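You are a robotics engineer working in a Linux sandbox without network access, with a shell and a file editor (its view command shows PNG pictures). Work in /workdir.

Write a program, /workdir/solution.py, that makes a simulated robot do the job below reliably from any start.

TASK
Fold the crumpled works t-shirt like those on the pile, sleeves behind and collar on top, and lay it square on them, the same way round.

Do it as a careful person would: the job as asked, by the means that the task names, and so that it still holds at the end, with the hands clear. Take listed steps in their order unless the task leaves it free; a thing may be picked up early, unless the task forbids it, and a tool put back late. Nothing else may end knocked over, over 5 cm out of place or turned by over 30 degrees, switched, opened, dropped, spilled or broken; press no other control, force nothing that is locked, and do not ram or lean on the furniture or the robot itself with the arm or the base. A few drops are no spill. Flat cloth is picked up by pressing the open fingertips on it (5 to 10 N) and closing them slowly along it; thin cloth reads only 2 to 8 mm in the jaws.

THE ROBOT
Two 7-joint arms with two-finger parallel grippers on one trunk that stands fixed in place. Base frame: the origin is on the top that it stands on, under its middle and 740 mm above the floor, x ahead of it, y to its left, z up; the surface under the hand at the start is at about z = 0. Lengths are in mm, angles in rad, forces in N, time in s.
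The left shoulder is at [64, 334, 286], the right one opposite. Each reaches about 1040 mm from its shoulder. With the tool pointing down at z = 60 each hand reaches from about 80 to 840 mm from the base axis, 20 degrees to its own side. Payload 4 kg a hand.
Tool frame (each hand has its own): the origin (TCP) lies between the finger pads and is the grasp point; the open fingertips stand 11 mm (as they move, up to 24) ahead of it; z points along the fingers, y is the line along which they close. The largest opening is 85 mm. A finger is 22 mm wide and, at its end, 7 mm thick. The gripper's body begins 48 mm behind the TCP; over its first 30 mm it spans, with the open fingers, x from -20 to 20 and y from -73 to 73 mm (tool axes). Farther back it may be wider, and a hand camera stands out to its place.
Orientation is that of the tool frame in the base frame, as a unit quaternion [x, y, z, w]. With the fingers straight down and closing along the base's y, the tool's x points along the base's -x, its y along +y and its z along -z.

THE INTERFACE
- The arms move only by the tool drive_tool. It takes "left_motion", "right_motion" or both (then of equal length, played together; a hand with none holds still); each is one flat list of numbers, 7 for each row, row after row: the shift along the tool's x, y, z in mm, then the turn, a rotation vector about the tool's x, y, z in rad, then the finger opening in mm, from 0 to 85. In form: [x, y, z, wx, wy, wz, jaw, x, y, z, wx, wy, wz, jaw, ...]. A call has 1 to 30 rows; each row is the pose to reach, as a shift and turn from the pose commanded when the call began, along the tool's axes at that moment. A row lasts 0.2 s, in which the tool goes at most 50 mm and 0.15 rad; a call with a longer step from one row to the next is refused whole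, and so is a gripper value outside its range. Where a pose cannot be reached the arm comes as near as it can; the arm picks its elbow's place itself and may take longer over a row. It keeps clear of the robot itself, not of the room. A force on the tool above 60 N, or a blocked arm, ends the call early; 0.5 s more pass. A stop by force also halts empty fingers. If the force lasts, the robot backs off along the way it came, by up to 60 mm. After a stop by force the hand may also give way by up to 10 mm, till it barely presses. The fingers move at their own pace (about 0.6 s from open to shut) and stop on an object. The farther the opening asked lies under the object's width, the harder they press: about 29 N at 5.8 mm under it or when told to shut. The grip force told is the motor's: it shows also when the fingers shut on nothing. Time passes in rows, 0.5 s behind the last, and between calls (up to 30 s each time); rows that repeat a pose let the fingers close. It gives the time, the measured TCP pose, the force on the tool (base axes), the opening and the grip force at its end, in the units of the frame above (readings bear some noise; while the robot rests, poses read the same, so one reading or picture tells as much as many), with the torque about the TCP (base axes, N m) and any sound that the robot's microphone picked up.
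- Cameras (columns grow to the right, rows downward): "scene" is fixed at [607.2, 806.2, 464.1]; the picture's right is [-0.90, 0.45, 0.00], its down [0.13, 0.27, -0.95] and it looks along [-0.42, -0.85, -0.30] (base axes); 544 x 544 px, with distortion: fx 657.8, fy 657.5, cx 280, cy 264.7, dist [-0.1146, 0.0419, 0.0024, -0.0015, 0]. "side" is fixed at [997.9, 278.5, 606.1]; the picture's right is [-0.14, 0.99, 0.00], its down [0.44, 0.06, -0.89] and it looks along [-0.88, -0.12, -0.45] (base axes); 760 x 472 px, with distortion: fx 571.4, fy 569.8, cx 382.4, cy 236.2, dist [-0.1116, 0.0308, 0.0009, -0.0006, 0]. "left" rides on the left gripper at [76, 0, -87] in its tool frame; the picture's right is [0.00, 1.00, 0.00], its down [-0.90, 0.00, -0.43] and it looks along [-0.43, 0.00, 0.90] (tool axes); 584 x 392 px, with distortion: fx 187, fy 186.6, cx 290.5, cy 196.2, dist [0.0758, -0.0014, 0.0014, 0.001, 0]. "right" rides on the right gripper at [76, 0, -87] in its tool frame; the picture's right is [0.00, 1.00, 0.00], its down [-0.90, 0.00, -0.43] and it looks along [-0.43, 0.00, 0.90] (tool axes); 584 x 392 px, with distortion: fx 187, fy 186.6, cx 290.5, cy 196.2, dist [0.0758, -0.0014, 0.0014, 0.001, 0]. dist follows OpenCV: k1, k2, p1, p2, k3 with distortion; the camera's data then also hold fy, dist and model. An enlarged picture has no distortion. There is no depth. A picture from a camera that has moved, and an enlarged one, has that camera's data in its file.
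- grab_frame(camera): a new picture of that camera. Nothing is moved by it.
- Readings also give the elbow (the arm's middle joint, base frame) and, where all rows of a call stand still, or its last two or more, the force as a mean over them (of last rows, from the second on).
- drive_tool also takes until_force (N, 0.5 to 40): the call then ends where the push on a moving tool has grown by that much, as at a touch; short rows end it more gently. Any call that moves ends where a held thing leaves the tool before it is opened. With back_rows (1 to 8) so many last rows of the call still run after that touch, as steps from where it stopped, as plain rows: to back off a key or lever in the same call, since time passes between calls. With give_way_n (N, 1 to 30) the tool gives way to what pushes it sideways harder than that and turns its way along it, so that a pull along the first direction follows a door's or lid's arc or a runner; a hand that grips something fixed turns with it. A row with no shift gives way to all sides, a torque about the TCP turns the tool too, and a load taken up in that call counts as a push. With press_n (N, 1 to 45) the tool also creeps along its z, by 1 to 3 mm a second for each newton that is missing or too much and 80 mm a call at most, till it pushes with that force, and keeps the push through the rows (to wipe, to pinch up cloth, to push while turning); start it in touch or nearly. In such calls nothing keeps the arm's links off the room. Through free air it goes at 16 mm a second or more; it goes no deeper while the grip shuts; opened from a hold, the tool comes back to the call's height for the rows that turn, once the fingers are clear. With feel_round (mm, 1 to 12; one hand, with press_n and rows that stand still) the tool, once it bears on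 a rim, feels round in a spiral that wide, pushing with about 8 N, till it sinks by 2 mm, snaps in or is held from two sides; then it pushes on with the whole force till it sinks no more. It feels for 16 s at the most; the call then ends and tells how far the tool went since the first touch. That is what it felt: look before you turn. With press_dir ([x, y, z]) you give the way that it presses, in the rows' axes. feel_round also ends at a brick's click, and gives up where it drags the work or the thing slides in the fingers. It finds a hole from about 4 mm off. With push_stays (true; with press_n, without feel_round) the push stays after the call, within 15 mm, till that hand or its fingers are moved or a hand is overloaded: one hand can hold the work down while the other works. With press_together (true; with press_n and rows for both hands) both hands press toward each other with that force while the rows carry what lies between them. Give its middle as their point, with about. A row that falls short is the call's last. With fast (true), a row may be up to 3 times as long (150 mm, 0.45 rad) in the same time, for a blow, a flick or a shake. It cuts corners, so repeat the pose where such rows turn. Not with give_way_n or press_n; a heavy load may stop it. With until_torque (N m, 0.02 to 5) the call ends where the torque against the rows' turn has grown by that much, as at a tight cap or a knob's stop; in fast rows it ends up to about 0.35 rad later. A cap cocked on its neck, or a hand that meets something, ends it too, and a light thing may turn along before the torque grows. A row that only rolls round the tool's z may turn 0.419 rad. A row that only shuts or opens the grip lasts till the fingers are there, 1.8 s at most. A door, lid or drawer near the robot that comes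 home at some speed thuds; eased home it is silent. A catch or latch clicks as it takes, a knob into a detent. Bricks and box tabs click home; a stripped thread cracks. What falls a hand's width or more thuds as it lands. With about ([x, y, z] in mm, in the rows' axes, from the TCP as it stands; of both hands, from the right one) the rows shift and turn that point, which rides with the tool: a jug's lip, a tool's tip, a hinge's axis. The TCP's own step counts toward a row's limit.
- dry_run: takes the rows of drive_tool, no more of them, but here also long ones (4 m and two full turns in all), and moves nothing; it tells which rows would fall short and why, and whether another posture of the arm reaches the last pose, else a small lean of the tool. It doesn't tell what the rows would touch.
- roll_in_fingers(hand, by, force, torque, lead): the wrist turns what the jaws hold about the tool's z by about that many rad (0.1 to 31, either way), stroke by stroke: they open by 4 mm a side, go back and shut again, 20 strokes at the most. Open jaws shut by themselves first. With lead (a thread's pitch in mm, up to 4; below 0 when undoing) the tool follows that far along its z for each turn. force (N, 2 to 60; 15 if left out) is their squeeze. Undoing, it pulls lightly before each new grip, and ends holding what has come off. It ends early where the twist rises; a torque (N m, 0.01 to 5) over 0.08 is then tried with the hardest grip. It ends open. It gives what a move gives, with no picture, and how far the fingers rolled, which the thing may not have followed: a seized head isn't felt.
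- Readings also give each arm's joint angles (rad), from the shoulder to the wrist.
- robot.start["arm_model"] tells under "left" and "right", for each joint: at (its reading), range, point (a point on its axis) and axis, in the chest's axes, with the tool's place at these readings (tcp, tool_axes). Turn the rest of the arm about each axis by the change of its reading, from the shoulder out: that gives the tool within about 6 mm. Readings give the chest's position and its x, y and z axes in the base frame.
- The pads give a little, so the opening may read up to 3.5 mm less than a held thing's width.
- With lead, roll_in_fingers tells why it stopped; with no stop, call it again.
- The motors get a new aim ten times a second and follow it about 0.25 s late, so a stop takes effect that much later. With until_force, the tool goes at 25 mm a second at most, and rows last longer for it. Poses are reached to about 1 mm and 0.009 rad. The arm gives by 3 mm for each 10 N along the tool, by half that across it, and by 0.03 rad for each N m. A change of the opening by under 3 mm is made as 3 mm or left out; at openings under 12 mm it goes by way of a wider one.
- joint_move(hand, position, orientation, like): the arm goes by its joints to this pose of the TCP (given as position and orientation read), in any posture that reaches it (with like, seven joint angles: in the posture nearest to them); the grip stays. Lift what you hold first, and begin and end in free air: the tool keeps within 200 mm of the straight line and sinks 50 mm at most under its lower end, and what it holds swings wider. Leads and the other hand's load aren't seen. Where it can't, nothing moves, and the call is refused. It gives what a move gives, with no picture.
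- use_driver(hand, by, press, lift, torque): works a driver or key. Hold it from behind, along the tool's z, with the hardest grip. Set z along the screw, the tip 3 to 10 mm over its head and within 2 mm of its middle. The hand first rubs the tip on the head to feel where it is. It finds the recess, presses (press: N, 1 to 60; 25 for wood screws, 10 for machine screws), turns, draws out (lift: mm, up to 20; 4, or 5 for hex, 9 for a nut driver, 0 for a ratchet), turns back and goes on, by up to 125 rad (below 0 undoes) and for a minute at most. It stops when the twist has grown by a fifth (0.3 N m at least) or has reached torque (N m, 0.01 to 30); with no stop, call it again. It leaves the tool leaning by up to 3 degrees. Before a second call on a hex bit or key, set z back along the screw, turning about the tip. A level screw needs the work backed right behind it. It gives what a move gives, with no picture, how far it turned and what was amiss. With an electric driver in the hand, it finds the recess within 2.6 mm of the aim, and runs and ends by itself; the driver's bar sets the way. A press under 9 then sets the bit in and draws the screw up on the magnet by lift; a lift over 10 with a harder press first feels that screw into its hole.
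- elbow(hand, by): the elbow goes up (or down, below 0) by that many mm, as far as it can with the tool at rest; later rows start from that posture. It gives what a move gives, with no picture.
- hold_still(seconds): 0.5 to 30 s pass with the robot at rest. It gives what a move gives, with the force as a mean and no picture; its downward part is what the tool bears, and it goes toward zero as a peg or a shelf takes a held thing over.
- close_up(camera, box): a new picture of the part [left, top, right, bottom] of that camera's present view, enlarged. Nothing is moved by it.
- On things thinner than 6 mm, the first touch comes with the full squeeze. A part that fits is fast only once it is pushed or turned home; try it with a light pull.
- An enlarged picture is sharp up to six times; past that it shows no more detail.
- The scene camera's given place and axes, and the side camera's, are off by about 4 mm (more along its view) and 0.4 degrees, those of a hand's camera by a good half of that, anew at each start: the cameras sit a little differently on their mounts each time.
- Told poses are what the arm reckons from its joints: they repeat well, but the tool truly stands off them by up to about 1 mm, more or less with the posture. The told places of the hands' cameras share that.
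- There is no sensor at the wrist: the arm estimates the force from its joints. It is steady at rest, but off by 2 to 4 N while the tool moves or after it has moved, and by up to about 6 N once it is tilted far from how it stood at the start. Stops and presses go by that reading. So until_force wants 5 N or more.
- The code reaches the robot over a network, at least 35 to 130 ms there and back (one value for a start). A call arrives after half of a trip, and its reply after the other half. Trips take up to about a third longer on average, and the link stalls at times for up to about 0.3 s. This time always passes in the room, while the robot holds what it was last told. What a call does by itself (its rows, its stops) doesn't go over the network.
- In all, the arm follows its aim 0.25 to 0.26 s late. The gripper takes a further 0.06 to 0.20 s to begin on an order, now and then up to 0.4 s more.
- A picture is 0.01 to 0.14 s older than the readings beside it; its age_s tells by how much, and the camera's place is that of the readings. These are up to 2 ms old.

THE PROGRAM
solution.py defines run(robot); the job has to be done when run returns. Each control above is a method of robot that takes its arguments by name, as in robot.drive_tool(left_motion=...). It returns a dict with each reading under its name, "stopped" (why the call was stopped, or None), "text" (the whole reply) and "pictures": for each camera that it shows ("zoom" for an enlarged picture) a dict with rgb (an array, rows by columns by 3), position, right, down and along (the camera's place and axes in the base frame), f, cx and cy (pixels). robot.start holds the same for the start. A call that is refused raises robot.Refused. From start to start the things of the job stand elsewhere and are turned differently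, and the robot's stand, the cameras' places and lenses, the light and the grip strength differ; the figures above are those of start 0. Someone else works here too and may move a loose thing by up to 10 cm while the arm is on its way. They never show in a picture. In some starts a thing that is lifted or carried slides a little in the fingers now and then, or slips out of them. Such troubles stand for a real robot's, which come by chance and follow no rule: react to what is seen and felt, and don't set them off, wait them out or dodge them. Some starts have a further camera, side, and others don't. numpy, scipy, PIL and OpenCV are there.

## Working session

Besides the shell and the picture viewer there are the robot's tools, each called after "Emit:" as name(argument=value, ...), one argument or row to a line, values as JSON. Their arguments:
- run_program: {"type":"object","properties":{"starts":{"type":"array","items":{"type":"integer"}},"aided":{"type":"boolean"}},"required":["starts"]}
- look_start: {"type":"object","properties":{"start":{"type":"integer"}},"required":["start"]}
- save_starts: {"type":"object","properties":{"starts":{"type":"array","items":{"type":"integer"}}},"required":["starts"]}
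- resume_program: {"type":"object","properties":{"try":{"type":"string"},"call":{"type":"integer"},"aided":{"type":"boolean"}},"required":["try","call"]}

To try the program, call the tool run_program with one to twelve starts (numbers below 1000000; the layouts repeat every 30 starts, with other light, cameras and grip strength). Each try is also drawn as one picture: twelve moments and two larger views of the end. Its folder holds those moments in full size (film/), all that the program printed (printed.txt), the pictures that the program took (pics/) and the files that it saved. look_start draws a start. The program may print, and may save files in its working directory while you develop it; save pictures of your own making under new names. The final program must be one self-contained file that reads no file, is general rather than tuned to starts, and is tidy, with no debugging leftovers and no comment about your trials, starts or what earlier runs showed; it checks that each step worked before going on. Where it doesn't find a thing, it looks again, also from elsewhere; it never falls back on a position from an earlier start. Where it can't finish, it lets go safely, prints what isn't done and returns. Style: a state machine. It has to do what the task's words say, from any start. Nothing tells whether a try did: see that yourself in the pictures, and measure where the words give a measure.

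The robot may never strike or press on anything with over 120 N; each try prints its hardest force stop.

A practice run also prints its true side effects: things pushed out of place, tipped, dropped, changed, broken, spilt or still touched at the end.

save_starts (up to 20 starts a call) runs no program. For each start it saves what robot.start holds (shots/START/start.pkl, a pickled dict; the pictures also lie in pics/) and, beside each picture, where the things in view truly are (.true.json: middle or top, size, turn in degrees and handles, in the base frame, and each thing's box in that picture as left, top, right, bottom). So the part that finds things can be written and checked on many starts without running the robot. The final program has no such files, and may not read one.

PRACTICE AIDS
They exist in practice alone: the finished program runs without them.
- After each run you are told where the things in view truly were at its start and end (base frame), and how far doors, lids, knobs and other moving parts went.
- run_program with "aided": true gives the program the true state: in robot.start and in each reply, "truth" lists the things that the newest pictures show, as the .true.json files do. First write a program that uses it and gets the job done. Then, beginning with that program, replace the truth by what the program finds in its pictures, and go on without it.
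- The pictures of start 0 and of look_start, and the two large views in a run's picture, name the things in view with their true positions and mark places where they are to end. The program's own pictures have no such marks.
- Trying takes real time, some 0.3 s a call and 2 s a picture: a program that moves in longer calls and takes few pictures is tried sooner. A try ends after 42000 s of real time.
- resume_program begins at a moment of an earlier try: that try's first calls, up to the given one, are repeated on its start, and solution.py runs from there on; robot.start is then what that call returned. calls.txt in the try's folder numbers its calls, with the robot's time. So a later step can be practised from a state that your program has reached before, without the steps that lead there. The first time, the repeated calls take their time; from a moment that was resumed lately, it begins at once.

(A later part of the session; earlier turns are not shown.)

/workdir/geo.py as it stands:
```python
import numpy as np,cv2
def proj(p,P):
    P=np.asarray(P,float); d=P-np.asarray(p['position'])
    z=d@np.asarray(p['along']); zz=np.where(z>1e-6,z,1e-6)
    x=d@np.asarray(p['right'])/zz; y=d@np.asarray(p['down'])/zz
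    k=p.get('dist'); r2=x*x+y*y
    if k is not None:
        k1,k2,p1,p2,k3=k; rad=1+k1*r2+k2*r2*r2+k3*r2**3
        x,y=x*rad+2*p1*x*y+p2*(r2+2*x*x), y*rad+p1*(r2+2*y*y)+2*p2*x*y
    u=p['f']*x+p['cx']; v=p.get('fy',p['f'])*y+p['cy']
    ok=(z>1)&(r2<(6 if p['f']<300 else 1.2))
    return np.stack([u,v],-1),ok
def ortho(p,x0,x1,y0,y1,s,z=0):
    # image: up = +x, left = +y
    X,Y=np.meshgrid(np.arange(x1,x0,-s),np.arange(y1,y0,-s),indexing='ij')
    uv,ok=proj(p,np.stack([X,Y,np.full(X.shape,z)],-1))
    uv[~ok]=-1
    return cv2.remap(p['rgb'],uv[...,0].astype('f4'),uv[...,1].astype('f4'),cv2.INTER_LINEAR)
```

```bash
cd /workdir; cat src/base0.py; echo ------; cat src/e3.py
```

```text
import time, pickle
import numpy as np, cv2
from scipy.spatial.transform import Rotation as Rot, Slerp
A=np.array
def unit(v): v=A(v,float); return v/np.linalg.norm(v)
def frame(z,y):
    z=unit(z); y=A(y,float); y=unit(y-z*(y@z)); return np.column_stack([np.cross(y,z),y,z])
def down(yaw=0.): return frame([0,0,-1],[-np.sin(yaw),np.cos(yaw),0])
def aim(az,pitch,roll=0.):
    """tool pointing toward azimuth az, pitch from straight down (0) to level (pi/2); jaws close level at roll 0"""
    return Rot.from_euler('z',az).as_matrix()@Rot.from_euler('y',-pitch).as_matrix()@down()@Rot.from_euler('z',roll).as_matrix()
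def rodr(a,t):
    K=A([[0,-a[2],a[1]],[a[2],0,-a[0]],[-a[1],a[0],0]]); return np.eye(3)+np.sin(t)*K+(1-np.cos(t))*K@K
class Arm:
    def __init__(s,m,chest):
        s.q0=A(m['at']); s.lo,s.hi=A(m['range']).T; s.P=A(m['point'])+chest; s.ax=A([unit(a) for a in m['axis']])
        s.tcp=A(m['tcp'])+chest; u,_,v=np.linalg.svd(A(m['tool_axes']).T); s.R0=u@v
    def fk(s,q):
        R=np.eye(3); t=np.zeros(3); P=[]; W=[]
        for i in range(7):
            P.append(R@s.P[i]+t); W.append(R@s.ax[i]); Q=rodr(s.ax[i],q[i]-s.q0[i]); t=t+R@(s.P[i]-Q@s.P[i]); R=R@Q
        return R@s.tcp+t,R@s.R0,A(P),A(W)
    def ik(s,p,R,q,up=True,n=60):
        q=A(q,float)
        for it in range(n):
            t,Rc,P,W=s.fk(q); e=np.r_[(p-t)/300,Rot.from_matrix(R@Rc.T).as_rotvec()]
            J=np.vstack([np.cross(W,t-P).T/300,W.T]); Ji=J.T@np.linalg.inv(J@J.T+2e-3*np.eye(6)); dq=Ji@e
            if up and it<n-15: g=np.zeros(7); g[2]=-.3*q[2]; dq+=g-Ji@(J@g)
            elif np.abs(e).max()<2e-3: break
            q=np.clip(q+dq*min(1,.4/max(1e-9,np.abs(dq).max())),s.lo+.03,s.hi-.03)
        return q,np.linalg.norm(e)
    def best(s,p,R):
        d=A(p)-s.P[1]; az=np.arctan2(d[1],d[0])*s.ax[0][2]; out=[]
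        for q7 in(-2,0,2):
            for q6 in (1.,-1.):
                q,e=s.ik(A(p,float),R,[az,.4,0,1.5,0,q6,q7]); out.append((e*100+abs(q[2])+.5*abs(q[4])+.1*abs(q[6]),q,e))
        return min(out,key=lambda o:o[0])[1:]
class Bot:
    def __init__(s,robot):
        s.r=robot; s.last=robot.start; s.jaw={'left':85.,'right':85.}; s.n=0; s.t0=time.time(); s.pics={}
        if 'arm_model' in robot.start: s.arm={h:Arm(robot.start['arm_model'][h],A(robot.start['chest position'])) for h in s.jaw}
        s.truth=robot.start.get('truth',[])
    def pose(s,h): return A(s.last[h+'_position'],float),Rot.from_quat(s.last[h+'_orientation']).as_matrix()
    def shirt(s):
        return [t for t in (s.last.get('truth') or s.truth) if t['name']=='works t-shirt'][0]
    def log(s,tag):
        d=s.last
        print(f"{tag} t={d['time']} real={time.time()-s.t0:.0f} L={d['left_position']} w={d['left_width']} F={d['left_ft_force']} R={d['right_position']} w={d['right_width']} F={d['right_ft_force']} stop={d['stopped']}")
        for l in d['text'].split('\n'):
            if not l.startswith(('time','left','right','chest','truth')): print('    text:',l[:300])
        for t in d.get('truth',[]) or []:
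            if t['name']=='works t-shirt': print('   ',t['own_corners'],t['neck'],t['lies_open'])
    def rows(s,paths,**kw):
        n=max(len(p) for p in paths.values())
        for i in range(0,n,30):
            a={}
            for h,p in paths.items():
                p0,R0=s.pose(h); out=[]
                for k in range(i,min(n,i+30)):
                    q,R,j=p[min(k,len(p)-1)]
                    out+=list(R0.T@(q-p0))+list(Rot.from_matrix(R0.T@R).as_rotvec())+[j]
                    s.jaw[h]=j
                a[h+'_motion']=[float(x) for x in out]
            s.last=s.r.drive_tool(**a,**kw)
            if s.last['stopped']: print('STOP',s.last['stopped']); break
        return s.last
    def go(s,step=45.,turn=.135,jaw={},nmin=1,kw={},**ways):
        cur={h:s.pose(h) for h in ways}; paths={h:[] for h in ways}
        for k in range(max(len(w) for w in ways.values())):
            tg={}
            for h,w in ways.items():
                p,R=w[min(k,len(w)-1)]; tg[h]=(cur[h][0] if p is None else A(p,float),cur[h][1] if R is None else R)
            n=max(nmin,*[int(np.ceil(max(np.linalg.norm(tg[h][0]-cur[h][0])/step,Rot.from_matrix(cur[h][1].T@tg[h][1]).magnitude()/turn))) for h in ways])
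            for h in ways:
                w=Rot.from_matrix(cur[h][1].T@tg[h][1]).as_rotvec()
                for i in range(1,n+1):
                    paths[h].append((cur[h][0]+(tg[h][0]-cur[h][0])*i/n,cur[h][1]@Rot.from_rotvec(w*i/n).as_matrix(),jaw.get(h,s.jaw[h])))
            cur=tg
        return s.rows(paths,**kw)
    def jm(s,h,p,R):
        q,e=s.arm[h].best(p,R)
        try: s.last=s.r.joint_move(hand=h,position=[float(x) for x in p],orientation=[float(x) for x in Rot.from_matrix(R).as_quat()],like=[float(x) for x in q])
        except s.r.Refused as x: print('REFUSED',x)
        print('jm',h,np.round(q,2),round(e,3),s.last[h+'_joint angles'])
    def grip(s,h,js,**kw):
        p,R=s.pose(h); return s.rows({h:[(p,R,float(j)) for j in js]},**kw)
    def snap(s,*cams):
        for c in cams:
            d=s.r.grab_frame(camera=c); s.pics[c]=d['pictures'][c]
            if d.get('truth'): s.truth=d['truth']
    def zoom(s,c,box):
        d=s.r.close_up(camera=c,box=box); return d['pictures']['zoom']
------
def run(robot):
    import sys; sys.stdout=open('log.txt','w',buffering=1)
    b=Bot(robot); Z=A([0,0,1.]); PI=np.pi
    key=round(robot.start['left_position'][0]*10); var=key%3
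    def truth(c): b.snap(c); b.last['truth']=b.truth if any(t['name']=='works t-shirt' for t in b.truth) else b.last.get('truth'); s=b.shirt(); print('   T',s['own_corners'],s['neck']); return A(s['own_corners'])
    def pinch(h,g,R,jaw=40):
        b.go(**{h:[([g[0],g[1],60],R),([g[0],g[1],24],R)]},jaw={h:jaw}); b.log('down')
        b.grip(h,[jaw/2,0],press_n=7); b.log('shut')
    sh=b.shirt(); c=A(sh['centre']); oc=A(sh['own_corners'])
    d=unit(np.r_[(oc[3]-c)[:2],0]); g=oc[3]-12*d; az=np.clip(np.arctan2(d[1],d[0]),-.6,1.6)
    b.jm('right',[g[0],g[1],230],aim(az,0,PI)) if b.last['left_position'][1]>400 else (b.jm('left',[450,500,350],aim(0,0,PI)),b.jm('right',[g[0],g[1],230],aim(az,0,PI)))
    b.jm('left',[450,520,350],aim(0,0,PI)); b.log('above'); b.snap('right')
    pinch('right',g,None,jaw=40)
    hang=A([400,-20,1020.])
    b.go(right=[([g[0],g[1],400],aim(.5,.5,PI)),([410,30,750],aim(.7,1.4,PI)),(hang,aim(.8,2.0,PI))],
         left=[([450,520,350],aim(0,0,PI)),([500,480,300],aim(-.6,.5,PI)),([480,380,230],aim(-1.3,1.0,PI))]); b.log('up')
    b.last=robot.hold_still(seconds=1.); oc=truth('left'); b.zoom('left',[140,0,440,300]); b.snap('scene','side')
    low=oc[np.argmin(oc[:,2])]; R=aim(-1.0,1.0,PI); g=low+18*Z+R[:,2]*4
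    b.go(left=[(g-130*R[:,2],R)]); b.log('near'); oc=truth('left'); low=oc[np.argmin(oc[:,2])]; g=low+18*Z+R[:,2]*4
    b.go(left=[(g,R)]); b.snap('left'); b.grip('left',[0]); b.log('shut'); truth('left')
    b.go(right=[([400,-200,850],aim(.6,1.7,PI)),([400,-290,750],aim(.5,1.3,PI))],left=[([400,150,400],aim(-.7,1.1,PI)),([400,290,750],aim(-.5,1.3,PI))]); b.log('diag')
    b.last=robot.hold_still(seconds=.5); oc=truth('side'); b.snap('scene','left','right')
    # lay the low tip down toward the robot's right front, hands moving toward the pile's back
    low=oc[np.argmin(oc[:,2])]; drop=750-low[2]; print('drop',drop)
    V=unit([-1,1,0]); U=unit([1,1,0]); m=A([330,-20,0.]); zt=drop+20
    b.go(right=[(m+[0,-230,zt+60],aim(.5,1.1,PI)),(m+U*250+[60,-230,zt-230],aim(.8,.8,PI)),(m+U*250+[60,-230,zt-230],aim(.8,.8,PI))],
         left=[(m+[0,230,zt+60],aim(-.5,1.1,PI)),(m+U*250+[-60,230,zt-230],aim(0,.6,PI)),(m+U*300+[-100,230,120],aim(0,.1,PI))]); b.log('laid')
    b.go(left=[(None,None),(m+U*300+[-100,230,330],aim(0,0,PI))],jaw={'left':60}); b.log('let go')
    oc=truth('left'); g=oc[2].copy(); b.snap('side','scene')
    b.go(left=[([g[0],g[1]+60,300],aim(-.9,0,PI))],right=[([620,-200,330],aim(.4,.8,PI))]); b.log('over'); oc=truth('left')
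    b.zoom('left',[140,0,440,260])
```

```bash
cd /workdir; cat sim/cloth.py; echo ------; cat sim/mock.py
```

```text
import numpy as np, textwrap, cv2
from scipy.spatial import Delaunay
from jit import C
def ind(t,n): return textwrap.indent(textwrap.dedent(t),' '*n)
VT='''
p=x[i0]; A=x[i1]; e1=x[i2]-A; e2=x[i3]-A; q=p-A
a=dot(e1,e1); b=dot(e1,e2); c=dot(e2,e2); d=dot(e1,q); e=dot(e2,q); den=1./(a*c-b*b+1e-3)
u=(c*d-b*e)*den; w=(a*e-b*d)*den
u=max(u,0.); w=max(w,0.); den=1./max(u+w,1.); u=u*den; w=w*den
D=q-u*e1-w*e2; d2=dot(D,D); W=vec(1.,u+w-1.,-u,-w)
'''
EE='''
A=x[i0]; e1=x[i1]-A; p=x[i2]; e2=x[i3]-p; q=A-p
a=dot(e1,e1); b=dot(e1,e2); c=dot(e2,e2); d=dot(e1,q); e=dot(e2,q)
u=min(max((b*e-c*d)/(a*c-b*b+1e-2),0.),1.); w=min(max((b*u+e)/c,0.),1.); u=min(max((b*w-d)/a,0.),1.)
D=q+u*e1-w*e2; d2=dot(D,D); W=vec(1.-u,u,w-1.,-w)
'''
broad_ee=C('''
def f(x:F,lo:F,hi:F,key:S,keyh:S,E:I,n:i,out:I,cap:i,v:F,P:S):
    m=0; h=P[0]; T=P[1]
    for i in range(n):
        l=lo[i]; H=hi[i]; kh=keyh[i]; i0=E[2*i]; i1=E[2*i+1]
        for j in range(i+1,n):
            if key[j]>kh: break
            if (anygt(lo[j],H)|anygt(l,hi[j]))!=0: continue
            i2=E[2*j]; i3=E[2*j+1]
            if i0==i2 or i0==i3 or i1==i2 or i1==i3: continue
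'''+ind(EE,12)+'''
            rv=lane(W,0)*v[i0]+lane(W,1)*v[i1]+lane(W,2)*v[i2]+lane(W,3)*v[i3]; r=h+T*sqrt(dot(rv,rv))
            if d2<r*r and m<cap:
                out[4*m]=i0; out[4*m+1]=i1; out[4*m+2]=i2; out[4*m+3]=i3; m+=1
    return m
''')
broad_vt=C('''
def f(x:F,lo:F,hi:F,first:I,last:I,Tr:I,n:i,xs:F,order:I,out:I,cap:i,v:F,P:S):
    m=0; h=P[0]; T=P[1]
    for i in range(n):
        l=lo[i]; H=hi[i]; i1=Tr[3*i]; i2=Tr[3*i+1]; i3=Tr[3*i+2]
        for j in range(first[i],last[i]):
            if (anygt(xs[j],H)|anygt(l,xs[j]))!=0: continue
            i0=order[j]
            if i0==i1 or i0==i2 or i0==i3: continue
'''+ind(VT,12)+'''
            rv=lane(W,0)*v[i0]+lane(W,1)*v[i1]+lane(W,2)*v[i2]+lane(W,3)*v[i3]; r=h+T*sqrt(dot(rv,rv))
            if d2<r*r and m<cap:
                out[4*m]=i0; out[4*m+1]=i1; out[4*m+2]=i2; out[4*m+3]=i3; m+=1
    return m
''')
def narrow(K,L,n): return f'''
            for j in range({n}):
                i0={L}[4*j]; i1={L}[4*j+1]; i2={L}[4*j+2]; i3={L}[4*j+3]
'''+ind(K,16)+'''
                if d2<hm*hm and d2>1e-4 and nc<39000:
                    ww=vec(im[i0],im[i1],im[i2],im[i3])*W; s=dot(ww,W)
                    if s>0.1:
                        ci[4*nc]=i0; ci[4*nc+1]=i1; ci[4*nc+2]=i2; ci[4*nc+3]=i3
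                        cd[3*nc]=D/sqrt(d2); cd[3*nc+1]=W; cd[3*nc+2]=ww/s; nc+=1
'''
FRIC='''
dp=p-x0[i]-ov; dp=dp-N*dot(dp,N); p=p+N*pen-dp*min(1.,mu*pen/(sqrt(dot(dp,dp))+1e-9))
'''
step=C('''
def f(x:F,x0:F,v:F,im:S,nv:i,nrm:F,E:I,rest:S,ne:i,Bi:I,Bk:F,nb:i,vt:I,nvt:i,ee:I,nee:i,ci:I,cd:F,P:S,nsub:i,box:F,nbox:i,cap:F,capi:I,ncap:i,re:F):
    dt=P[0]; h=P[1]; mus=P[2]; al=P[3]; drag=P[4]; damp=P[5]; hm=h+P[6]; ed=P[7]; bd=P[8]; ac=P[9]; nc=0; Z=vec(0.,0.,1.,0.); g=Z*(-9810.*dt); idt=1./dt
    for k in range(nsub):
        if (k&3)==0:
            nc=0
'''+narrow(VT,'vt','nvt')+narrow(EE,'ee','nee')+'''
        if (k&1)==0:
          for j in range(nb):
            i0=Bi[4*j]; i1=Bi[4*j+1]; i2=Bi[4*j+2]; i3=Bi[4*j+3]; K=Bk[j]; k0=lane(K,0); k1=lane(K,1); k2=lane(K,2); k3=lane(K,3)
            D=(k0*x[i0]+k1*x[i1]+k2*x[i2]+k3*x[i3]+bd*(k0*v[i0]+k1*v[i1]+k2*v[i2]+k3*v[i3]))*(2.*dt)
            v[i0]-=D*k0*im[i0]; v[i1]-=D*k1*im[i1]; v[i2]-=D*k2*im[i2]; v[i3]-=D*k3*im[i3]
        for i in range(nv):
            p=x[i]; x0[i]=p; q=v[i]
            if im[i]>0.:
                N=nrm[i]; a=dot(q,N); q=q+g-(N*(a*abs(a)*drag)+q*damp)*dt
            x[i]=p+q*dt
        for j in range(ne):
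            i0=E[2*j]; i1=E[2*j+1]; D=x[i0]-x[i1]; l=sqrt(dot(D,D))+1e-6; a=im[i0]; b=im[i1]; N=D/l; c=l-rest[j]; s=al
            if c<0.: s=ac
            D=N*((c+ed*s*dot(N,D-x0[i0]+x0[i1]))/((a+b)*(1.+ed*s)+s))
            x[i0]-=D*a; x[i1]+=D*b; re[i0]-=D; re[i1]+=D
        for j in range(nc):
            i0=ci[4*j]; i1=ci[4*j+1]; i2=ci[4*j+2]; i3=ci[4*j+3]; N=cd[3*j]; W=cd[3*j+1]
            k0=lane(W,0); k1=lane(W,1); k2=lane(W,2); k3=lane(W,3)
            D=k0*x[i0]+k1*x[i1]+k2*x[i2]+k3*x[i3]; pen=h-dot(D,N)
            if pen>0.:
                dp=D-(k0*x0[i0]+k1*x0[i1]+k2*x0[i2]+k3*x0[i3]); a=dot(dp,N); pen=min(pen,max(-a,0.)+0.02); dp=dp-N*a
                D=N*pen-dp*min(1.,mus*pen/(sqrt(dot(dp,dp))+1e-9)); W=cd[3*j+2]
                x[i0]+=D*lane(W,0); x[i1]+=D*lane(W,1); x[i2]+=D*lane(W,2); x[i3]+=D*lane(W,3)
        for j in range(ncap):
            i=capi[2*j]; i1=capi[2*j+1]*4; p=x[i]; ov=cap[i1+2]*dt; A=cap[i1]+ov*k; e1=cap[i1+1]; mu=0.3
            D=p-A; D=D-e1*min(max(dot(D,e1)/(dot(e1,e1)+1e-6),0.),1.); l=sqrt(dot(D,D))+1e-6; pen=min(cap[i1+3]-l,0.5)
            if pen>0. and im[i]>0.:
                N=D/l
'''+ind(FRIC,16)+'''
                x[i]=p
        for j in range(nbox):
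            A=box[5*j]; e1=box[5*j+1]; e2=cross(Z,e1); H=box[5*j+2]; mu=box[5*j+3]; ov=box[5*j+4]*dt; A=A+ov*k; top=lane(A+H,2)+h
            for i in range(nv):
                p=x[i]
                if lane(p,2)>top: continue
                q=p-A; q=vec(dot(q,e1),dot(q,e2),lane(q,2),0.); D=H-abs(q)+0.5*h; pen=min(min(lane(D,0),lane(D,1)),lane(D,2))
                if pen>0. and im[i]>0.:
                    if pen==lane(D,2): N=Z*lane(q,2)
                    elif pen==lane(D,0): N=e1*lane(q,0)
                    else: N=e2*lane(q,1)
                    N=N/sqrt(dot(N,N)); pen=min(pen,1.)
'''+ind(FRIC,20)+'''
                    x[i]=p
        for i in range(nv):
            v[i]=(x[i]-x0[i])*idt
    return nc
''')
raster=C('''
def f(V:F,T:I,n:i,W:i,H:i,zb:S,tid:I,bc:F):
    for t in range(n):
        a=V[T[3*t]]; b=V[T[3*t+1]]; c=V[T[3*t+2]]; lo=min(min(a,b),c); hi=max(max(a,b),c)
        if lane(lo,2)<=0.: continue
        x0=int(max(lane(lo,0),0.)); x1=int(min(lane(hi,0)+1.,W*1.)); y0=int(max(lane(lo,1),0.)); y1=int(min(lane(hi,1)+1.,H*1.))
        X=vec(lane(a,0),lane(b,0),lane(c,0),0.); Y=vec(lane(a,1),lane(b,1),lane(c,1),0.); Zi=vec(lane(a,2),lane(b,2),lane(c,2),0.); O=vec(1.,1.,1.,0.)
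        ar=dot(cross(X,Y),O)
        if abs(ar)<1e-4: continue
        for y in range(y0,y1):
            for x in range(x0,x1):
                w=cross(X-O*x,Y-O*y)/ar
                if anygt(-1e-5,w)!=0: continue
                z=dot(w,Zi); k=y*W+x
                if z>zb[k]:
                    zb[k]=z; tid[k]=t; bc[k]=w*Zi/z
    return 0
''')
def pad(a): return np.ascontiguousarray(np.c_[a,np.zeros(len(a))],'f4')
GEO=dict(neck=(85,0),sh=(240,-50),tip=(400,-140),cuff=(335,-300),pit=(265,-265),hem=(265,-740),nf=85,nb=22)
def pattern(G,sp):
    def seg(a,b): a,b=np.array(a,float),np.array(b,float); n=max(1,round(np.linalg.norm(b-a)/sp)); return [a+(b-a)*i/n for i in range(n)]
    pts=[];key={};tris=[];panel=[]
    for side in(0,1):
        half=[]
        for a,b,seam in(('neck','sh',1),('sh','tip',1),('tip','cuff',0),('cuff','pit',1),('pit','hem',1)):
            half+=[(p,seam or i==0) for i,p in enumerate(seg(G[a],G[b]))]
        half.append((np.array(G['hem'],float),1)); M=np.array([-1,1])
        B=half+[(p,0) for p in seg(G['hem'],G['hem']*M)[1:]]+[(p*M,s) for p,s in half[::-1]]
        dp=G['nb'] if side else G['nf']; n=7 if side else 9
        B+=[(np.array([-G['neck'][0]*np.cos(t),-dp*np.sin(t)]),0) for t in np.linspace(0,np.pi,n+1)[1:-1]]
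        poly=np.array([p for p,_ in B],'f4'); rs=np.random.RandomState(side)
        for r,y in enumerate(np.arange(G['hem'][1],0,sp*.866)):
            for x in np.arange(-20,21)*sp+(r+side)%2*sp/2:
                p=np.array([x,y])+rs.uniform(-.12,.12,2)*sp
                if cv2.pointPolygonTest(poly,tuple(p),True)>.55*sp: B.append((p,0))
        ids=[]
        for p,s in B:
            k=(round(p[0],2),round(p[1],2),-1 if s else side)
            if k not in key: key[k]=len(pts); pts.append([p[0],p[1],0 if s else (1,-1)[side]])
            ids.append(key[k])
        P=np.array([p for p,_ in B]); ids=np.array(ids)
        for t in Delaunay(P).simplices:
            u,w=P[t[1]]-P[t[0]],P[t[2]]-P[t[0]]; ar=u[0]*w[1]-u[1]*w[0]
            if abs(ar)>20 and cv2.pointPolygonTest(poly,tuple(P[t].mean(0)),True)>1:
                if all(pts[i][2]==0 for i in ids[t]) and side: continue
                tris.append(ids[t if (ar>0)!=bool(side) else t[::-1]]); panel.append(side)
    return np.array(pts),np.array(tris,'i4'),np.array(panel)
class Cloth:
    def __init__(s,G=GEO,sp=27,bend=17.,h=2.6,mu=.6,seam=.1,stiff=150.,mass=.18):
        s.G=G; s.uv,s.T,s.panel=pattern(G,sp); s.n=n=len(s.uv); X=s.uv[:,:2]; ed={}
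        for k,t in enumerate(s.T):
            for i in range(3): ed.setdefault(tuple(sorted((t[i],t[(i+1)%3]))),[]).append((t[(i+2)%3],k))
        s.E=np.array(list(ed),'i4'); s.rest=np.linalg.norm(X[s.E[:,0]]-X[s.E[:,1]],axis=1).astype('f4')
        cr=lambda a,b:a[...,0]*b[...,1]-a[...,1]*b[...,0]
        ar=abs(cr(X[s.T[:,1]]-X[s.T[:,0]],X[s.T[:,2]]-X[s.T[:,0]]))/2; s.area=ar.sum(); av=s.area/n; s.m=mass/n
        cot=lambda a,b:a@b/abs(cr(a,b)); Bi=[];Bk=[]
        for (a,b),o in ed.items():
            if len(o)!=2: continue
            (c,t1),(d,t2)=o; e0=X[b]-X[a]; c1,c2,c3,c4=cot(e0,X[c]-X[a]),cot(e0,X[d]-X[a]),cot(-e0,X[c]-X[b]),cot(-e0,X[d]-X[b])
            k=bend**3*9810/av*3/(ar[t1]+ar[t2])/3*(seam if s.panel[t1]!=s.panel[t2] else 1)
            Bi.append([a,b,c,d]); Bk.append(np.array([c3+c4,c1+c2,-c1-c3,-c2-c4])*np.sqrt(k))
        s.Bi=np.array(Bi,'i4'); s.Bk=np.array(Bk,'f4'); s.dt=5e-4; s.h=h
        al=s.m/stiff/s.dt**2
        s.P=np.array([s.dt,h,mu,al,3e-3,.6,1.6,1.5,1e-3,al*6],'f4')
        s.x=pad(s.uv*[1,1,1.6]); s.v=np.zeros_like(s.x); s.x0=s.x.copy(); s.im=np.ones(n,'f4'); s.re=s.v.copy()
        s.vt=np.zeros(4*100000,'i4'); s.ee=np.zeros(4*200000,'i4'); s.ci=np.zeros(4*40000,'i4'); s.cd=np.zeros((3*40000,4),'f4')
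        near=lambda p:int(np.argmin(np.linalg.norm(X-p,axis=1)+(s.uv[:,2]>0)*50)); M=np.array([-1,1])
        s.corners=[near(G['hem']*M),near(G['hem']),near(G['tip']*M),near(G['tip'])]; s.neck=near([0,-G['nb']]); s.k=0
    def normals(s):
        x=s.x[:,:3]; f=np.cross(x[s.T[:,1]]-x[s.T[:,0]],x[s.T[:,2]]-x[s.T[:,0]])
        N=np.stack([np.bincount(s.T.ravel(),np.repeat(f[:,k],3),s.n) for k in range(3)],1); return N/(np.linalg.norm(N,axis=1)[:,None]+1e-9)
    def advance(s,box,caps,nsub=20):
        """box: rows of 5 vec4; caps: (A,B,vel,r) arrays"""
        x=s.x; T=nsub*s.dt; P=np.array([s.h+2.,T*1.2],'f4'); ax=int(np.argmax(x.var(0)))
        if s.k%3==0 or not hasattr(s,'nrm'): s.nrm=pad(s.normals())
        s.k+=1; dv=(s.v-s.v.mean(0))*np.float32(T); xl=x+np.minimum(dv,0); xh=x+np.maximum(dv,0); m=np.float32(P[0]/2)
        lo=np.minimum(xl[s.E[:,0]],xl[s.E[:,1]])-m; hi=np.maximum(xh[s.E[:,0]],xh[s.E[:,1]])+m; o=np.argsort(lo[:,ax]); lo=lo[o]; hi=hi[o]
        nee=broad_ee(x,lo,hi,lo[:,ax].copy(),hi[:,ax].copy(),s.E[o],len(o),s.ee,200000,s.v,P)
        m=np.float32(P[0]+np.percentile(np.abs(dv).max(1),95)); a,b,c=s.T.T
        lo=np.minimum(np.minimum(xl[a],xl[b]),xl[c])-m; hi=np.maximum(np.maximum(xh[a],xh[b]),xh[c])+m; o=np.argsort(x[:,ax]).astype('i4'); xs=x[o]; k=xs[:,ax].copy()
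        nvt=broad_vt(x,lo,hi,np.searchsorted(k,lo[:,ax]).astype('i4'),np.searchsorted(k,hi[:,ax]).astype('i4'),s.T,len(s.T),xs,o,s.vt,100000,s.v,P)
        cap=np.zeros((4,4),'f4'); capi=np.zeros((0,2),'i4')
        if caps is not None:
            A,B,V,r=caps; ok=((np.minimum(A,B)-r[:,None]-15<x[:,:3].max(0))&(np.maximum(A,B)+r[:,None]+15>x[:,:3].min(0))).all(1)
            if ok.any():
                A,B,V,r=[t[ok].astype('f4') for t in(A,B,V,r)]; e=B-A; D=x[:,None,:3]-A; t=np.clip(np.einsum('ijk,jk->ij',D,e)/((e*e).sum(1)+1e-6),0,1)
                D-=t[...,None]*e; capi=np.ascontiguousarray(np.argwhere(np.einsum('ijk,ijk->ij',D,D)<(r+12)**2),'i4')
                cap=np.ascontiguousarray(np.stack([pad(A),pad(e),pad(V),np.repeat(r[:,None],4,1)],1),'f4')
        s.re[:]=0
        s.nc=step(x,s.x0,s.v,s.im,s.n,s.nrm,s.E,s.rest,len(s.E),s.Bi,s.Bk,len(s.Bi),s.vt,nvt,s.ee,nee,s.ci,s.cd,s.P,nsub,box,len(box),cap,capi,len(capi),s.re)
        s.force=s.re[:,:3]*(s.m/s.dt**2/nsub/1000); s.stat=(nvt,nee,s.nc)
def mkbox(c,yaw,half,mu,vel=(0,0,0)): return np.array([[*c,0],[np.cos(yaw),np.sin(yaw),0,0],[*half,0],[mu]*4,[*vel,0]],'f4')
def render(V,T,W,H):
    zb=np.zeros(W*H,'f4'); tid=np.full(W*H,-1,'i4'); bc=np.zeros((W*H,4),'f4'); raster(pad(V),np.ascontiguousarray(T,'i4'),len(T),W,H,zb,tid,bc)
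    return zb.reshape(H,W),tid.reshape(H,W),bc.reshape(H,W,4)[...,:3]
def quick(c,az=0,el=0,size=400,span=1100,ctr=None):
    x=c.x[:,:3]; f=np.array([np.cos(az)*np.cos(el),np.sin(az)*np.cos(el),np.sin(el)]); r=np.array([-np.sin(az),np.cos(az),0]); d=np.cross(r,f)
    q=x-((x.min(0)+x.max(0))/2 if ctr is None else ctr); k=size/span
    zb,tid,bc=render(np.c_[q@r*k+size/2,q@d*k+size/2,5000+q@f],c.T,size,size)
    N=(c.normals()[c.T[tid]]*bc[...,None]).sum(-2); sh=.25+.75*np.abs(N@(f*.8+r*.4-d*.45)); col=np.array([[210,120,60],[150,150,60]])[c.panel[tid]]
    return np.where(tid[...,None]>=0,col*sh[...,None],225).clip(0,255).astype('u1')
if __name__=='__main__':
    import time
    c=Cloth(); print(c.n,len(c.T),len(c.E),c.area); box=np.array([mkbox((0,0,-50),0,(2000,2000,50),.4)]); c.x[:,2]+=5; ims=[]
    t=time.time(); i=c.corners[3]; c.im[i]=0
    for k in range(1200):
        c.v[i,:3]=[0,0,0] if k<50 else [-100,-100,300] if k<380 else [0,0,0] if k<600 else [0,0,-300] if k<890 else [0,0,0]
        if k==900: c.im[i]=1
        c.advance(box,None)
        if k%150==149 or k==40: print(k,c.stat,round(time.time()-t,1),c.x[c.corners,2].round(),c.force[i].round(2),np.abs(c.v).mean()); ims.append(quick(c,0,.3 if k>100 else 1.5))
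    cv2.imwrite('../v/a.png',np.vstack([np.hstack(ims[:4]),np.hstack(ims[4:8])]))
------
import sys,os,time,pickle,copy,numpy as np,cv2
H=os.path.dirname(os.path.abspath(__file__)); sys.path[:0]=[H,H+'/..',H+'/../src']
from scipy.spatial.transform import Rotation as Rot
from cloth import *
from base0 import Arm
from geo import proj
A=np.array; Z=A([0,0,1.])
PILE={0:(600,426,45),1:(671,497,45),2:(565,391,45),7:(530,356,45),9:(565,320,45),10:(127,-576,-90),14:(177,-626,-90),16:(426,-459,-45),20:(-356,530,135),23:(459,285,45),26:(494,249,45),29:(123,626,90)}
for k,l in {0:(3,17),1:(4,5,6,19,22),2:(21,),7:(8,11,12,13,15,18,24,27),14:(25,28)}.items():
    for i in l: PILE[i]=PILE[k]
def tipoff(j): return 24-13*(j/85)**2.2
def segd(a,b,c,d):
    e1,e2,q=b-a,d-c,a-c; aa,bb,cc,dd,ee=(e1*e1).sum(-1)+1e-9,(e1*e2).sum(-1),(e2*e2).sum(-1)+1e-9,(e1*q).sum(-1),(e2*q).sum(-1)
    u=np.clip((bb*ee-cc*dd)/(aa*cc-bb*bb+1e-6),0,1); w=np.clip((bb*u+ee)/cc,0,1); u=np.clip((bb*w-dd)/aa,0,1)
    return np.linalg.norm(q+u[...,None]*e1-w[...,None]*e2,axis=-1)
MAST=[(A([0,0,0.]),A([0,0,60.]),47),(A([-90,0,105.]),A([75,0,105.]),24),(A([-10,0,110.]),A([-185,0,740.]),17),(A([-185,0,740.]),A([-170,0,950.]),17)]
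def tube(a,b,r,n=8):
    d=b-a+1e-3; L=np.linalg.norm(d); d/=L; u=np.cross(d,[.3,.5,.8]); u/=np.linalg.norm(u); w=np.cross(d,u); t=np.arange(n)*2*np.pi/n; ring=np.outer(np.cos(t),u)+np.outer(np.sin(t),w)
< truncated lines 247-256 >
...0] if k<220 else [0,0,0] if k<400 else [150*np.cos(k/25+seed),150*np.sin(k/25+seed),-300]
        if k>400 and c.x[i,2]<130: c.im[i]=1
        c.advance(box,None)
    x=c.x.copy(); x[:,:2]-=x[:,:2].mean(0); np.save(f,x); return x
class Refused(Exception): pass
class Mock:
    Refused=Refused
    def __init__(s,start,seed=0,out='/tmp/mock',aided=False,kw={}):
        import sheet; os.chdir(H+'/..'); d=sheet.load(start%30); s.out=out; os.makedirs(out,exist_ok=True); s.aided=aided; s.rs=np.random.RandomState(seed+start)
        s.arm={h:Arm(d['arm_model'][h],A(d['chest position'])) for h in('left','right')}; s.q={h:a.q0.copy() for h,a in s.arm.items()}; s.qa=copy.deepcopy(s.q)
        s.cmd={h:a.fk(a.q0)[:2] for h,a in s.arm.items()}; s.jaw={h:85. for h in s.arm}; s.jc=dict(s.jaw); s.held={h:None for h in s.arm}; s.F={h:np.zeros(3) for h in s.arm}
        x,y,a=PILE[start%30]; s.o=A([x,y,0.]); s.a=np.radians(a); s.U=A([np.cos(s.a),np.sin(s.a),0]); s.V=np.cross(Z,s.U); s.pile=s.o.copy(); s.pa=s.a+np.radians(1)
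        s.c=Cloth(**kw); t=[t for t in sheet.truth(start%30) if t['name']=='works t-shirt'][0]; x=heap(seed,kw)
        x[:,:3]=Rot.from_euler('z',s.rs.uniform(0,6.28)).apply(x[:,:3])+[*t['centre'][:2],0]; s.c.x[:]=x
        s.t=0.; s.cams={k:{a:b for a,b in p.items() if a!='rgb'} for k,p in d['pictures'].items()}; s.rays={}; s.warn={}; s.film=[]; s.n=0; s.prev=None; s.pen={h:0. for h in s.arm}; s.calm=100; s.armed={h:True for h in s.arm}
        s.slip=None
        s.start=s.reply(); s.start['arm_model']=d['arm_model']; s.start['pictures']={k:s.picture(k) for k in s.cams}; s.cpu=time.process_time(); os.chdir(out)
    def caps(s):
        out=list(MAST)
        for h,a in s.arm.items():
            p,R,P,_=a.fk(s.qa[h]); T=lambda *v:p+R@A(v,float); j=s.jaw[h]/2
            out+=[(P[0]*[1,1,0],P[1],46),(P[1],P[3],48),(P[3],P[5],42),(P[5],T(0,0,-95),42),(T(0,-j*.5-25,-62),T(0,j*.5+25,-62),19),(T(30,0,-105),T(76,0,-97),19),(T(-52,-30,-150),T(-52,30,-150),20),
                  (T(0,j+9,-45),T(0,j+5,tipoff(2*j)-8),8),(T(0,-j-9,-45),T(0,-j-5,tipoff(2*j)-8),8)]
        return [A(x,float) for x in zip(*out)]
    def support(s,p):
        q=p-s.pile; U=A([np.cos(s.pa),np.sin(s.pa),0])
        if abs(q@U)<143 and abs(q@np.cross(Z,U))<186: return 37.
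        q=p-s.o; return 0. if -1125<q@s.U<475 and -227<q@s.V<523 else -740.
    def note(s,k,v):
        if v<0 and (k not in s.warn or v<s.warn[k]-10): s.warn[k]=v; print(f'!! t={s.t:.1f} {k} {v:.0f}')
    def tick(s):
        c=s.c; s.t+=.01; pose={}
        for h,a in s.arm.items():
            s.qa[h]=s.qa[h]+(s.q[h]-s.qa[h])*.07; p,R=pose[h]=a.fk(s.qa[h])[:2]; j0=s.jaw[h]
            s.jaw[h]=j=j0+np.clip(max(s.jc[h],3.+min(len(s.held[h][0])*.3,8) if s.held[h] else 0)-j0,-1.4,1.4)
            if s.jc[h]<10 and j<j0 and s.held[h] is None and s.armed[h]:
                s.armed[h]=False; L=(c.x[:,:3]-p)@R; tip=tipoff(j)+7; ins=lambda L,w:(abs(L[:,0])<w)&(abs(L[:,1])<j/2+4)&(L[:,2]>-30)&(L[:,2]<tip)
                ids=set(np.nonzero(ins(L,14))[0])
                for w in([1/3]*3,[.5,.5,0],[0,.5,.5],[.5,0,.5]):
                    for t in c.T[ins(np.einsum('k,ikj->ij',A(w),L[c.T]),8)]:
                        if not ids&set(t): ids.add(t[np.argmin(abs(L[t,0])+.3*abs(L[t,1])+np.maximum(L[t,2]-tip,0))])
                ids=A([i for i in ids if c.im[i]>0],int)
                if len(ids): s.held[h]=(ids,L[ids],j); c.im[ids]=0
            if s.jc[h]>=10: s.armed[h]=True
            if s.held[h] and s.jc[h]>=10 and j>s.held[h][2]*0+14 and j>j0: c.im[s.held[h][0]]=1; s.held[h]=None
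            if s.held[h]:
                ids,L,js=s.held[h]; k=max(j/js,.3); L=L*[1,k,1]; L[:,2]-=(1-k)*np.maximum(min(js/2,25)-abs(L[:,1])/k,0)*.7*(L[:,2]>8)
                w=p+L@R.T; w[:,2]=np.maximum(w[:,2],np.minimum(c.x[ids,2],s.support(p)+1.3)); c.v[ids,:3]=(w-c.x[ids,:3])*100
            tips=[p+R@A([x,y*(j/2+3),tipoff(j)]) for x in(-11,11) for y in(-1,1)]; lo=min(tips,key=lambda t:t[2]); sup=s.support(lo)
            if sup>0 and lo[2]<28:
                U=A([np.cos(s.pa),np.sin(s.pa),0]); V=np.cross(Z,U); q=lo-s.pile; du,dv=143-abs(q@U),186-abs(q@V); s.pile-=U*np.sign(q@U)*du if du<dv else V*np.sign(q@V)*dv; sup=0
            s.pen[h]=max(0,sup+2-lo[2]); s.F[h]=s.F[h]*.8+.2*(Z*s.pen[h]*3.3+(c.force[s.held[h][0]].sum(0) if s.held[h] and hasattr(c,'force') else 0))
        a,b,r=s.caps(); vel=(a+b)*50-s.prev if s.prev is not None else 0*a; s.prev=(a+b)*50
        if round(s.t*100)%10==0:
            for k,h in((4,'left'),(13,'right')):
                i=np.arange(k+1,k+9); o=np.r_[0:4,(13 if k==4 else 4):(22 if k==4 else 13)]; D=segd(a[i,None],b[i,None],a[o],b[o])-r[i,None]-r[o]
                s.note(h+' vs robot',D.min()); s.note(h+' vs own base',(segd(a[i[2:]],b[i[2:]],a[k],b[k])-r[i[2:]]-r[k]).min())
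                pts=np.vstack([a[i]+(b[i]-a[i])*t for t in np.linspace(0,1,5)]); rr=np.tile(r[i],5); v=(pts-s.o)@s.V; u=(pts-s.o)@s.U
                s.note(h+' vs panel',np.where((u>-1160)&(u<510),np.maximum(abs(v-520)-25,pts[:,2]-460)-rr,9).min())
                s.note(h+' vs table',min(p[2]-q-s.support(p) for p,q in zip(pts,rr) if q>10)); s.note(h+' tip force',12-s.pen[h])
        near=(np.linalg.norm(vel,axis=1)>2)&((np.minimum(a,b)-r[:,None]-20<c.x[:,:3].max(0))&(np.maximum(a,b)+r[:,None]+20>c.x[:,:3].min(0))).all(1)
        moving=np.abs(c.v).max()>15 or (near.any() and (segd(c.x[::3,None,:3],c.x[::3,None,:3],a[near],b[near])-r[near]).min()<35)
        s.calm=0 if moving else s.calm+1
        if s.calm<30:
            box=A([mkbox(s.o-325*s.U+148*s.V-20*Z,s.a,(800,375,20),.4),mkbox(s.pile+10*Z,s.pa,(143,186,27),.6),mkbox(s.o-325*s.U+543*s.V+230*Z,s.a,(800,20,230),.3),mkbox((0,0,-790),0,(3000,3000,50),.5)])
            m=r>10; c.advance(box,(a[m],b[m],vel[m],r[m]))
        if s.t>=len(s.film)*1.: s.film.append((c.x[:,:3].copy(),a,b,r,s.pile.copy(),s.t))
    def wait(s,t):
        for _ in range(int(round(t*100))): s.tick()
    def enter(s): s.wait(min(30,time.process_time()-s.cpu)+.1)
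    def leave(s,d): s.cpu=time.process_time(); return d
    def truth(s):
        x=s.c.x[:,:3].astype(float); return [dict(name='works t-shirt',centre=x.mean(0).round().tolist(),own_corners=x[s.c.corners].round().tolist(),neck=x[s.c.neck].round().tolist(),top_z=x[:,2].max(),lies_open=0),
            dict(name='folded works t-shirt',centre=[*s.pile[:2],29.],yaw=np.degrees(s.pa))]
    def reply(s,stopped=None,text=''):
        d={'stopped':stopped,'text':text,'time':round(s.t,1),'pictures':{},'chest position':[0,0,285.9]}
        for h,a in s.arm.items():
            p,R,P,_=a.fk(s.qa[h]); d.update({h+'_position':(p+Z*s.pen[h]).round(1).tolist(),h+'_orientation':Rot.from_matrix(R).as_quat().round(3).tolist(),h+'_ft_force':(s.F[h]+s.rs.normal(0,.7,3)).round(1).tolist(),h+'_width':round(s.jaw[h],1),h+'_grasp_force':0,h+'_joint angles':s.qa[h].round(3).tolist(),h+'_elbow':P[3].round().tolist()})
        if s.aided: d['truth']=s.truth()
        return d
    def solve(s,h,p,R,q):
        a=s.arm[h]; q,_=a.ik(p,R,q,up=False,n=25); t,Rr=a.fk(q)[:2]; return q,max(np.linalg.norm(t-p),Rot.from_matrix(R@Rr.T).magnitude()*100)
    def drive_tool(s,left_motion=None,right_motion=None,until_force=None,press_n=None,fast=False,**kw):
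        M={h:A(m,float).reshape(-1,7) for h,m in(('left',left_motion),('right',right_motion)) if m is not None}; k=3 if fast else 1
        if len({len(m) for m in M.values()})>1: raise Refused('unequal')
        for m in M.values():
            r=Rot.from_rotvec(np.vstack([np.zeros(3),m[:,3:6]]))
            if len(m)>30 or np.linalg.norm(np.diff(np.vstack([np.zeros(3),m[:,:3]]),axis=0),axis=1).max()>50*k or (r[:-1].inv()*r[1:]).magnitude().max()>.15*k or m[:,6].min()<0 or m[:,6].max()>85: raise Refused('step too long')
        s.enter(); base=dict(s.cmd); stop=None; text=''; F0={h:s.F[h].copy() for h in M}; creep={h:0. for h in M}
        for i in range(len(next(iter(M.values())))):
            q0=dict(s.q); q1={}; dur=.2; short=False
            for h,m in M.items():
                p0,R0=base[h]; p,R=p0+R0@m[i,:3],R0@Rot.from_rotvec(m[i,3:6]).as_matrix(); dist=np.linalg.norm(p+R[:,2]*creep[h]-s.cmd[h][0])
                if press_n: creep[h]+=np.clip((press_n-s.F[h][2])/3.3,-8,4)
                p=p+R[:,2]*creep[h]; q1[h],e=s.solve(h,p,R,s.q[h])
                if e>6: short=True; text=f'{h} falls short by {e:.0f} in row {i}'; print('!! t=%.1f'%s.t,text,q1[h].round(2)); p,R=s.arm[h].fk(q1[h])[:2]
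                if dist<.5 and abs(m[i,6]-s.jc[h])>3: dur=max(dur,.4+abs(m[i,6]-s.jaw[h])/140)
                s.cmd[h]=(p,R); s.jc[h]=m[i,6]; dur=max(dur,np.abs(q1[h]-q0[h]).max()/(1.2*k),dist/25 if until_force else 0)
            n=int(round(dur*100))
            for t in range(n):
                for h in M: s.q[h]=q0[h]+(q1[h]-q0[h])*(t+1)/n
                s.tick()
                if any(np.linalg.norm(s.F[h]-F0[h])>(until_force or 60) for h in M): stop='force'; break
            if stop:
                for h in M: s.q[h]=s.qa[h].copy(); s.cmd[h]=s.arm[h].fk(s.q[h])[:2]
            if stop or short: break
        s.wait(.5); return s.leave(s.reply(stop,text))
    def joint_move(s,hand,position,orientation,like=None):
        s.enter(); R=Rot.from_quat(orientation).as_matrix(); q,e=s.solve(hand,A(position,float),R,s.q[hand] if like is None else like)
        if e>4: s.cpu=time.process_time(); raise Refused('no way')
        q0=s.q[hand]; n=int(max(1,np.abs(q-q0).max()/.9)*100)
        for t in range(n): s.q[hand]=q0+(q-q0)*(t+1)/n; s.tick()
        s.cmd[hand]=(A(position,float),R); s.wait(.5); return s.leave(s.reply())
    def hold_still(s,seconds): s.enter(); s.wait(seconds); return s.leave(s.reply())
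    def camera(s,k):
        p=dict(s.cams[k])
        if k in s.arm:
            t,R=s.arm[k].fk(s.qa[k])[:2]; p.update(position=t+R@[76,0,-87],right=R[:,1],down=R@[-.9023,0,-.431],along=R@[-.431,0,.9023])
        return p
    def draw(s,p,W,Hh,state=None):
        key=(W,Hh,p['f'],p['cx'],p['cy'])
        if key not in s.rays:
            uv=np.stack(np.meshgrid(np.arange(W),np.arange(Hh)),-1).reshape(-1,1,2).astype('f4'); K=A([[p['f'],0,p['cx']],[0,p.get('fy',p['f']),p['cy']],[0,0,1]])
            r=cv2.undistortPointsIter(uv,K,A(p.get('dist',np.zeros(5)),float),None,None,(3,40,1e-6)).reshape(Hh,W,2)
            if len(s.rays)>8: s.rays={}
            s.rays[key]=r
        r=s.rays[key]; D=(r[...,:1]*p['right']+r[...,1:]*p['down']+p['along']).astype('f4'); o=A(p['position']); im=np.zeros((Hh,W,3),'f4')+[200,200,195]; dep=np.full((Hh,W),1e5)
        def plane(n,d,test,col):
            t=(d-o@n)/(D@n+1e-9); P=o+D*t[...,None]-s.o; m=(t>0)&(t<dep)&test(P@s.U,P@s.V,P[...,2]); dep[m]=t[m]; im[m]=col
        plane(Z,-740,lambda u,v,z:abs(u)<6000,(88,125,108)); plane(Z,0,lambda u,v,z:(u>-1125)&(u<475)&(v>-227)&(v<523),(165,155,128))
        plane(s.V,s.o@s.V+523,lambda u,v,z:(u>-1125)&(u<475)&(z>0)&(z<460),(155,165,160)); plane(s.V,s.o@s.V+521,lambda u,v,z:(u>-560)&(u<-90)&(z>370)&(z<440),(45,75,150))
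        x,a,b,rr,pile=state[:5] if state else (s.c.x[:,:3],*s.caps(),s.pile); c=s.c; Vs=[x]; Ts=[c.T]; col=[np.tile([58,85,145],(len(c.T),1))]; n=len(x)
        for i in range(len(a)):
            V,T=tube(a[i],b[i],rr[i]*(.85 if i>3 and (i-4)%9>2 else 1)); Vs.append(V); Ts.append(T+n); n+=len(V); col.append(np.tile((50,52,68) if i<4 else (205,205,205) if (i-4)%9<3 else (40,40,40),(len(T),1)))
        U=A([np.cos(s.pa),np.sin(s.pa),0]); Vv=np.cross(Z,U); gu,gv=np.meshgrid(np.r_[-143,np.linspace(-143,143,21),143],np.r_[-1,np.linspace(-1,1,15),1]); top=np.where(abs(gu)>85,186-(abs(gu)-85)*.33,186-20*np.sqrt(np.maximum(0,1-(gu/85)**2)))
        gv=np.where(gv>0,gv*top,gv*186); gz=np.zeros(gu.shape); gz[1:-1,1:-1]=37; V=(pile+gu[...,None]*U+gv[...,None]*Vv+gz[...,None]*Z).reshape(-1,3); i=(np.arange(16)[:,None]*23+np.arange(22)).ravel()
        T=np.vstack([np.c_[i,i+1,i+24],np.c_[i,i+24,i+23]]); Vs.append(V); Ts.append(T+n); col.append(np.tile([58,85,145],(len(T),1)))
        V=np.vstack(Vs); T=np.vstack(Ts); col=np.vstack(col); uv,ok=proj(p,V); z=(V-o)@p['along']; zb,tid,bc=render(np.c_[uv,np.where(ok&(z>12),1/np.maximum(z,1),-1)],T,W,Hh)
        m=(tid>=0)&(zb*dep>1); t=tid[m]; N=np.cross(V[T[:,1]]-V[T[:,0]],V[T[:,2]]-V[T[:,0]]); N/=np.linalg.norm(N,axis=1)[:,None]+1e-9; face=((o-V[T[:,0]])*N).sum(1)>0; N[~face]*=-1
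        cc=col[t].astype(float); w=bc[m]; tc=np.minimum(t,len(c.T)-1); q=(c.uv[c.T[tc],:2]*w[...,None]).sum(1); front=(t<len(c.T))&(c.panel[tc]==0)&face[t]
        isp=t>=len(T)-len(Ts[-1]); P=(V[T[t]]*w[...,None]).sum(1)-pile; q[isp]=np.c_[P@U,P@Vv-186][isp]
        lg=(abs(np.hypot(q[:,0]+60,q[:,1]+235)-24)<8)|((abs(q[:,0]-35)<60)&(abs(q[:,1]+228)<8)&(q[:,0]%10<6)); cc[lg&(front|isp)]=(200,205,220)
        cc[(front|isp)&(abs(q[:,0]-30)<52)&(abs(q[:,1]+255)<4)]=(185,135,100)
        im[m]=cc*(.72+.38*N[t]@A([.25,.15,.95]))[:,None]
        return (cv2.GaussianBlur(im.astype('f4'),(0,0),.7)+s.rs.normal(0,2,im.shape)).clip(0,255).astype('u1')
    def picture(s,k,box=None):
        p=s.camera(k); W,Hh={'scene':(544,544),'side':(760,472)}.get(k,(584,392))
        if box is not None:
            l,t,r,b=box; g=min(W/(r-l),Hh/(b-t)); Hh-=1; p.update(f=p['f']*g,cx=W/2+(p['cx']-(l+r)/2)*g,cy=Hh/2+(p['cy']-(t+b)/2)*g)
            for x in('fy','dist','model'): p.pop(x)
        p['rgb']=s.draw(p,W,Hh); s.n+=1; cv2.imwrite(f'{s.out}/p{s.n:03d}_{k}.png',p['rgb'][...,::-1]); return p
    def grab_frame(s,camera):
        s.enter(); d={'stopped':None,'text':'','pictures':{camera:s.picture(camera)}}
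        if s.aided: d['truth']=s.truth()
        return s.leave(d)
    def close_up(s,camera,box): s.enter(); return s.leave({'stopped':None,'text':'','pictures':{'zoom':s.picture(camera,box)}})
    def sheet(s,name,t0=0,t1=1e9,n=24,eye=(1500,-250,1150),at=(300,0,330),f=330,size=(300,300),cols=6):
        fr=[x for x in s.film if t0<=x[5]<=t1]; fr=[fr[int(round(i))] for i in np.linspace(0,len(fr)-1,n)]; al=A(at,float)-eye; al/=np.linalg.norm(al); r=np.cross(al,Z); r/=np.linalg.norm(r)
        p=dict(position=A(eye,float),along=al,right=r,down=np.cross(al,r),f=f*size[0]/300,cx=size[0]/2,cy=size[1]/2)
        ims=[cv2.putText(s.draw(p,*size,x),f'{x[5]:.0f}',(3,14),0,.5,(255,0,0)) for x in fr]
        cv2.imwrite(name,np.vstack([np.hstack(ims[i:i+cols]) for i in range(0,n,cols)])[...,::-1])
if __name__=='__main__':
    import runpy,traceback,shutil
    prog=os.path.abspath(sys.argv[1]); st=int(sys.argv[2]); seed=int(sys.argv[3]); out=f'/tmp/mock/{st}_{seed}'; shutil.rmtree(out,ignore_errors=True)
    m=Mock(st,seed,out,aided='aided' in sys.argv); t0=time.time(); run=runpy.run_path(prog)['run']; m.cpu=time.process_time()
    try: run(m)
    except Exception: traceback.print_exc()
    m.wait(1.); print(f'end t={m.t:.0f} real={time.time()-t0:.0f}'); m.sheet(out+'/film.png'); m.rays={}; pickle.dump(m.__dict__,open(out+'/m.pkl','wb'))
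```

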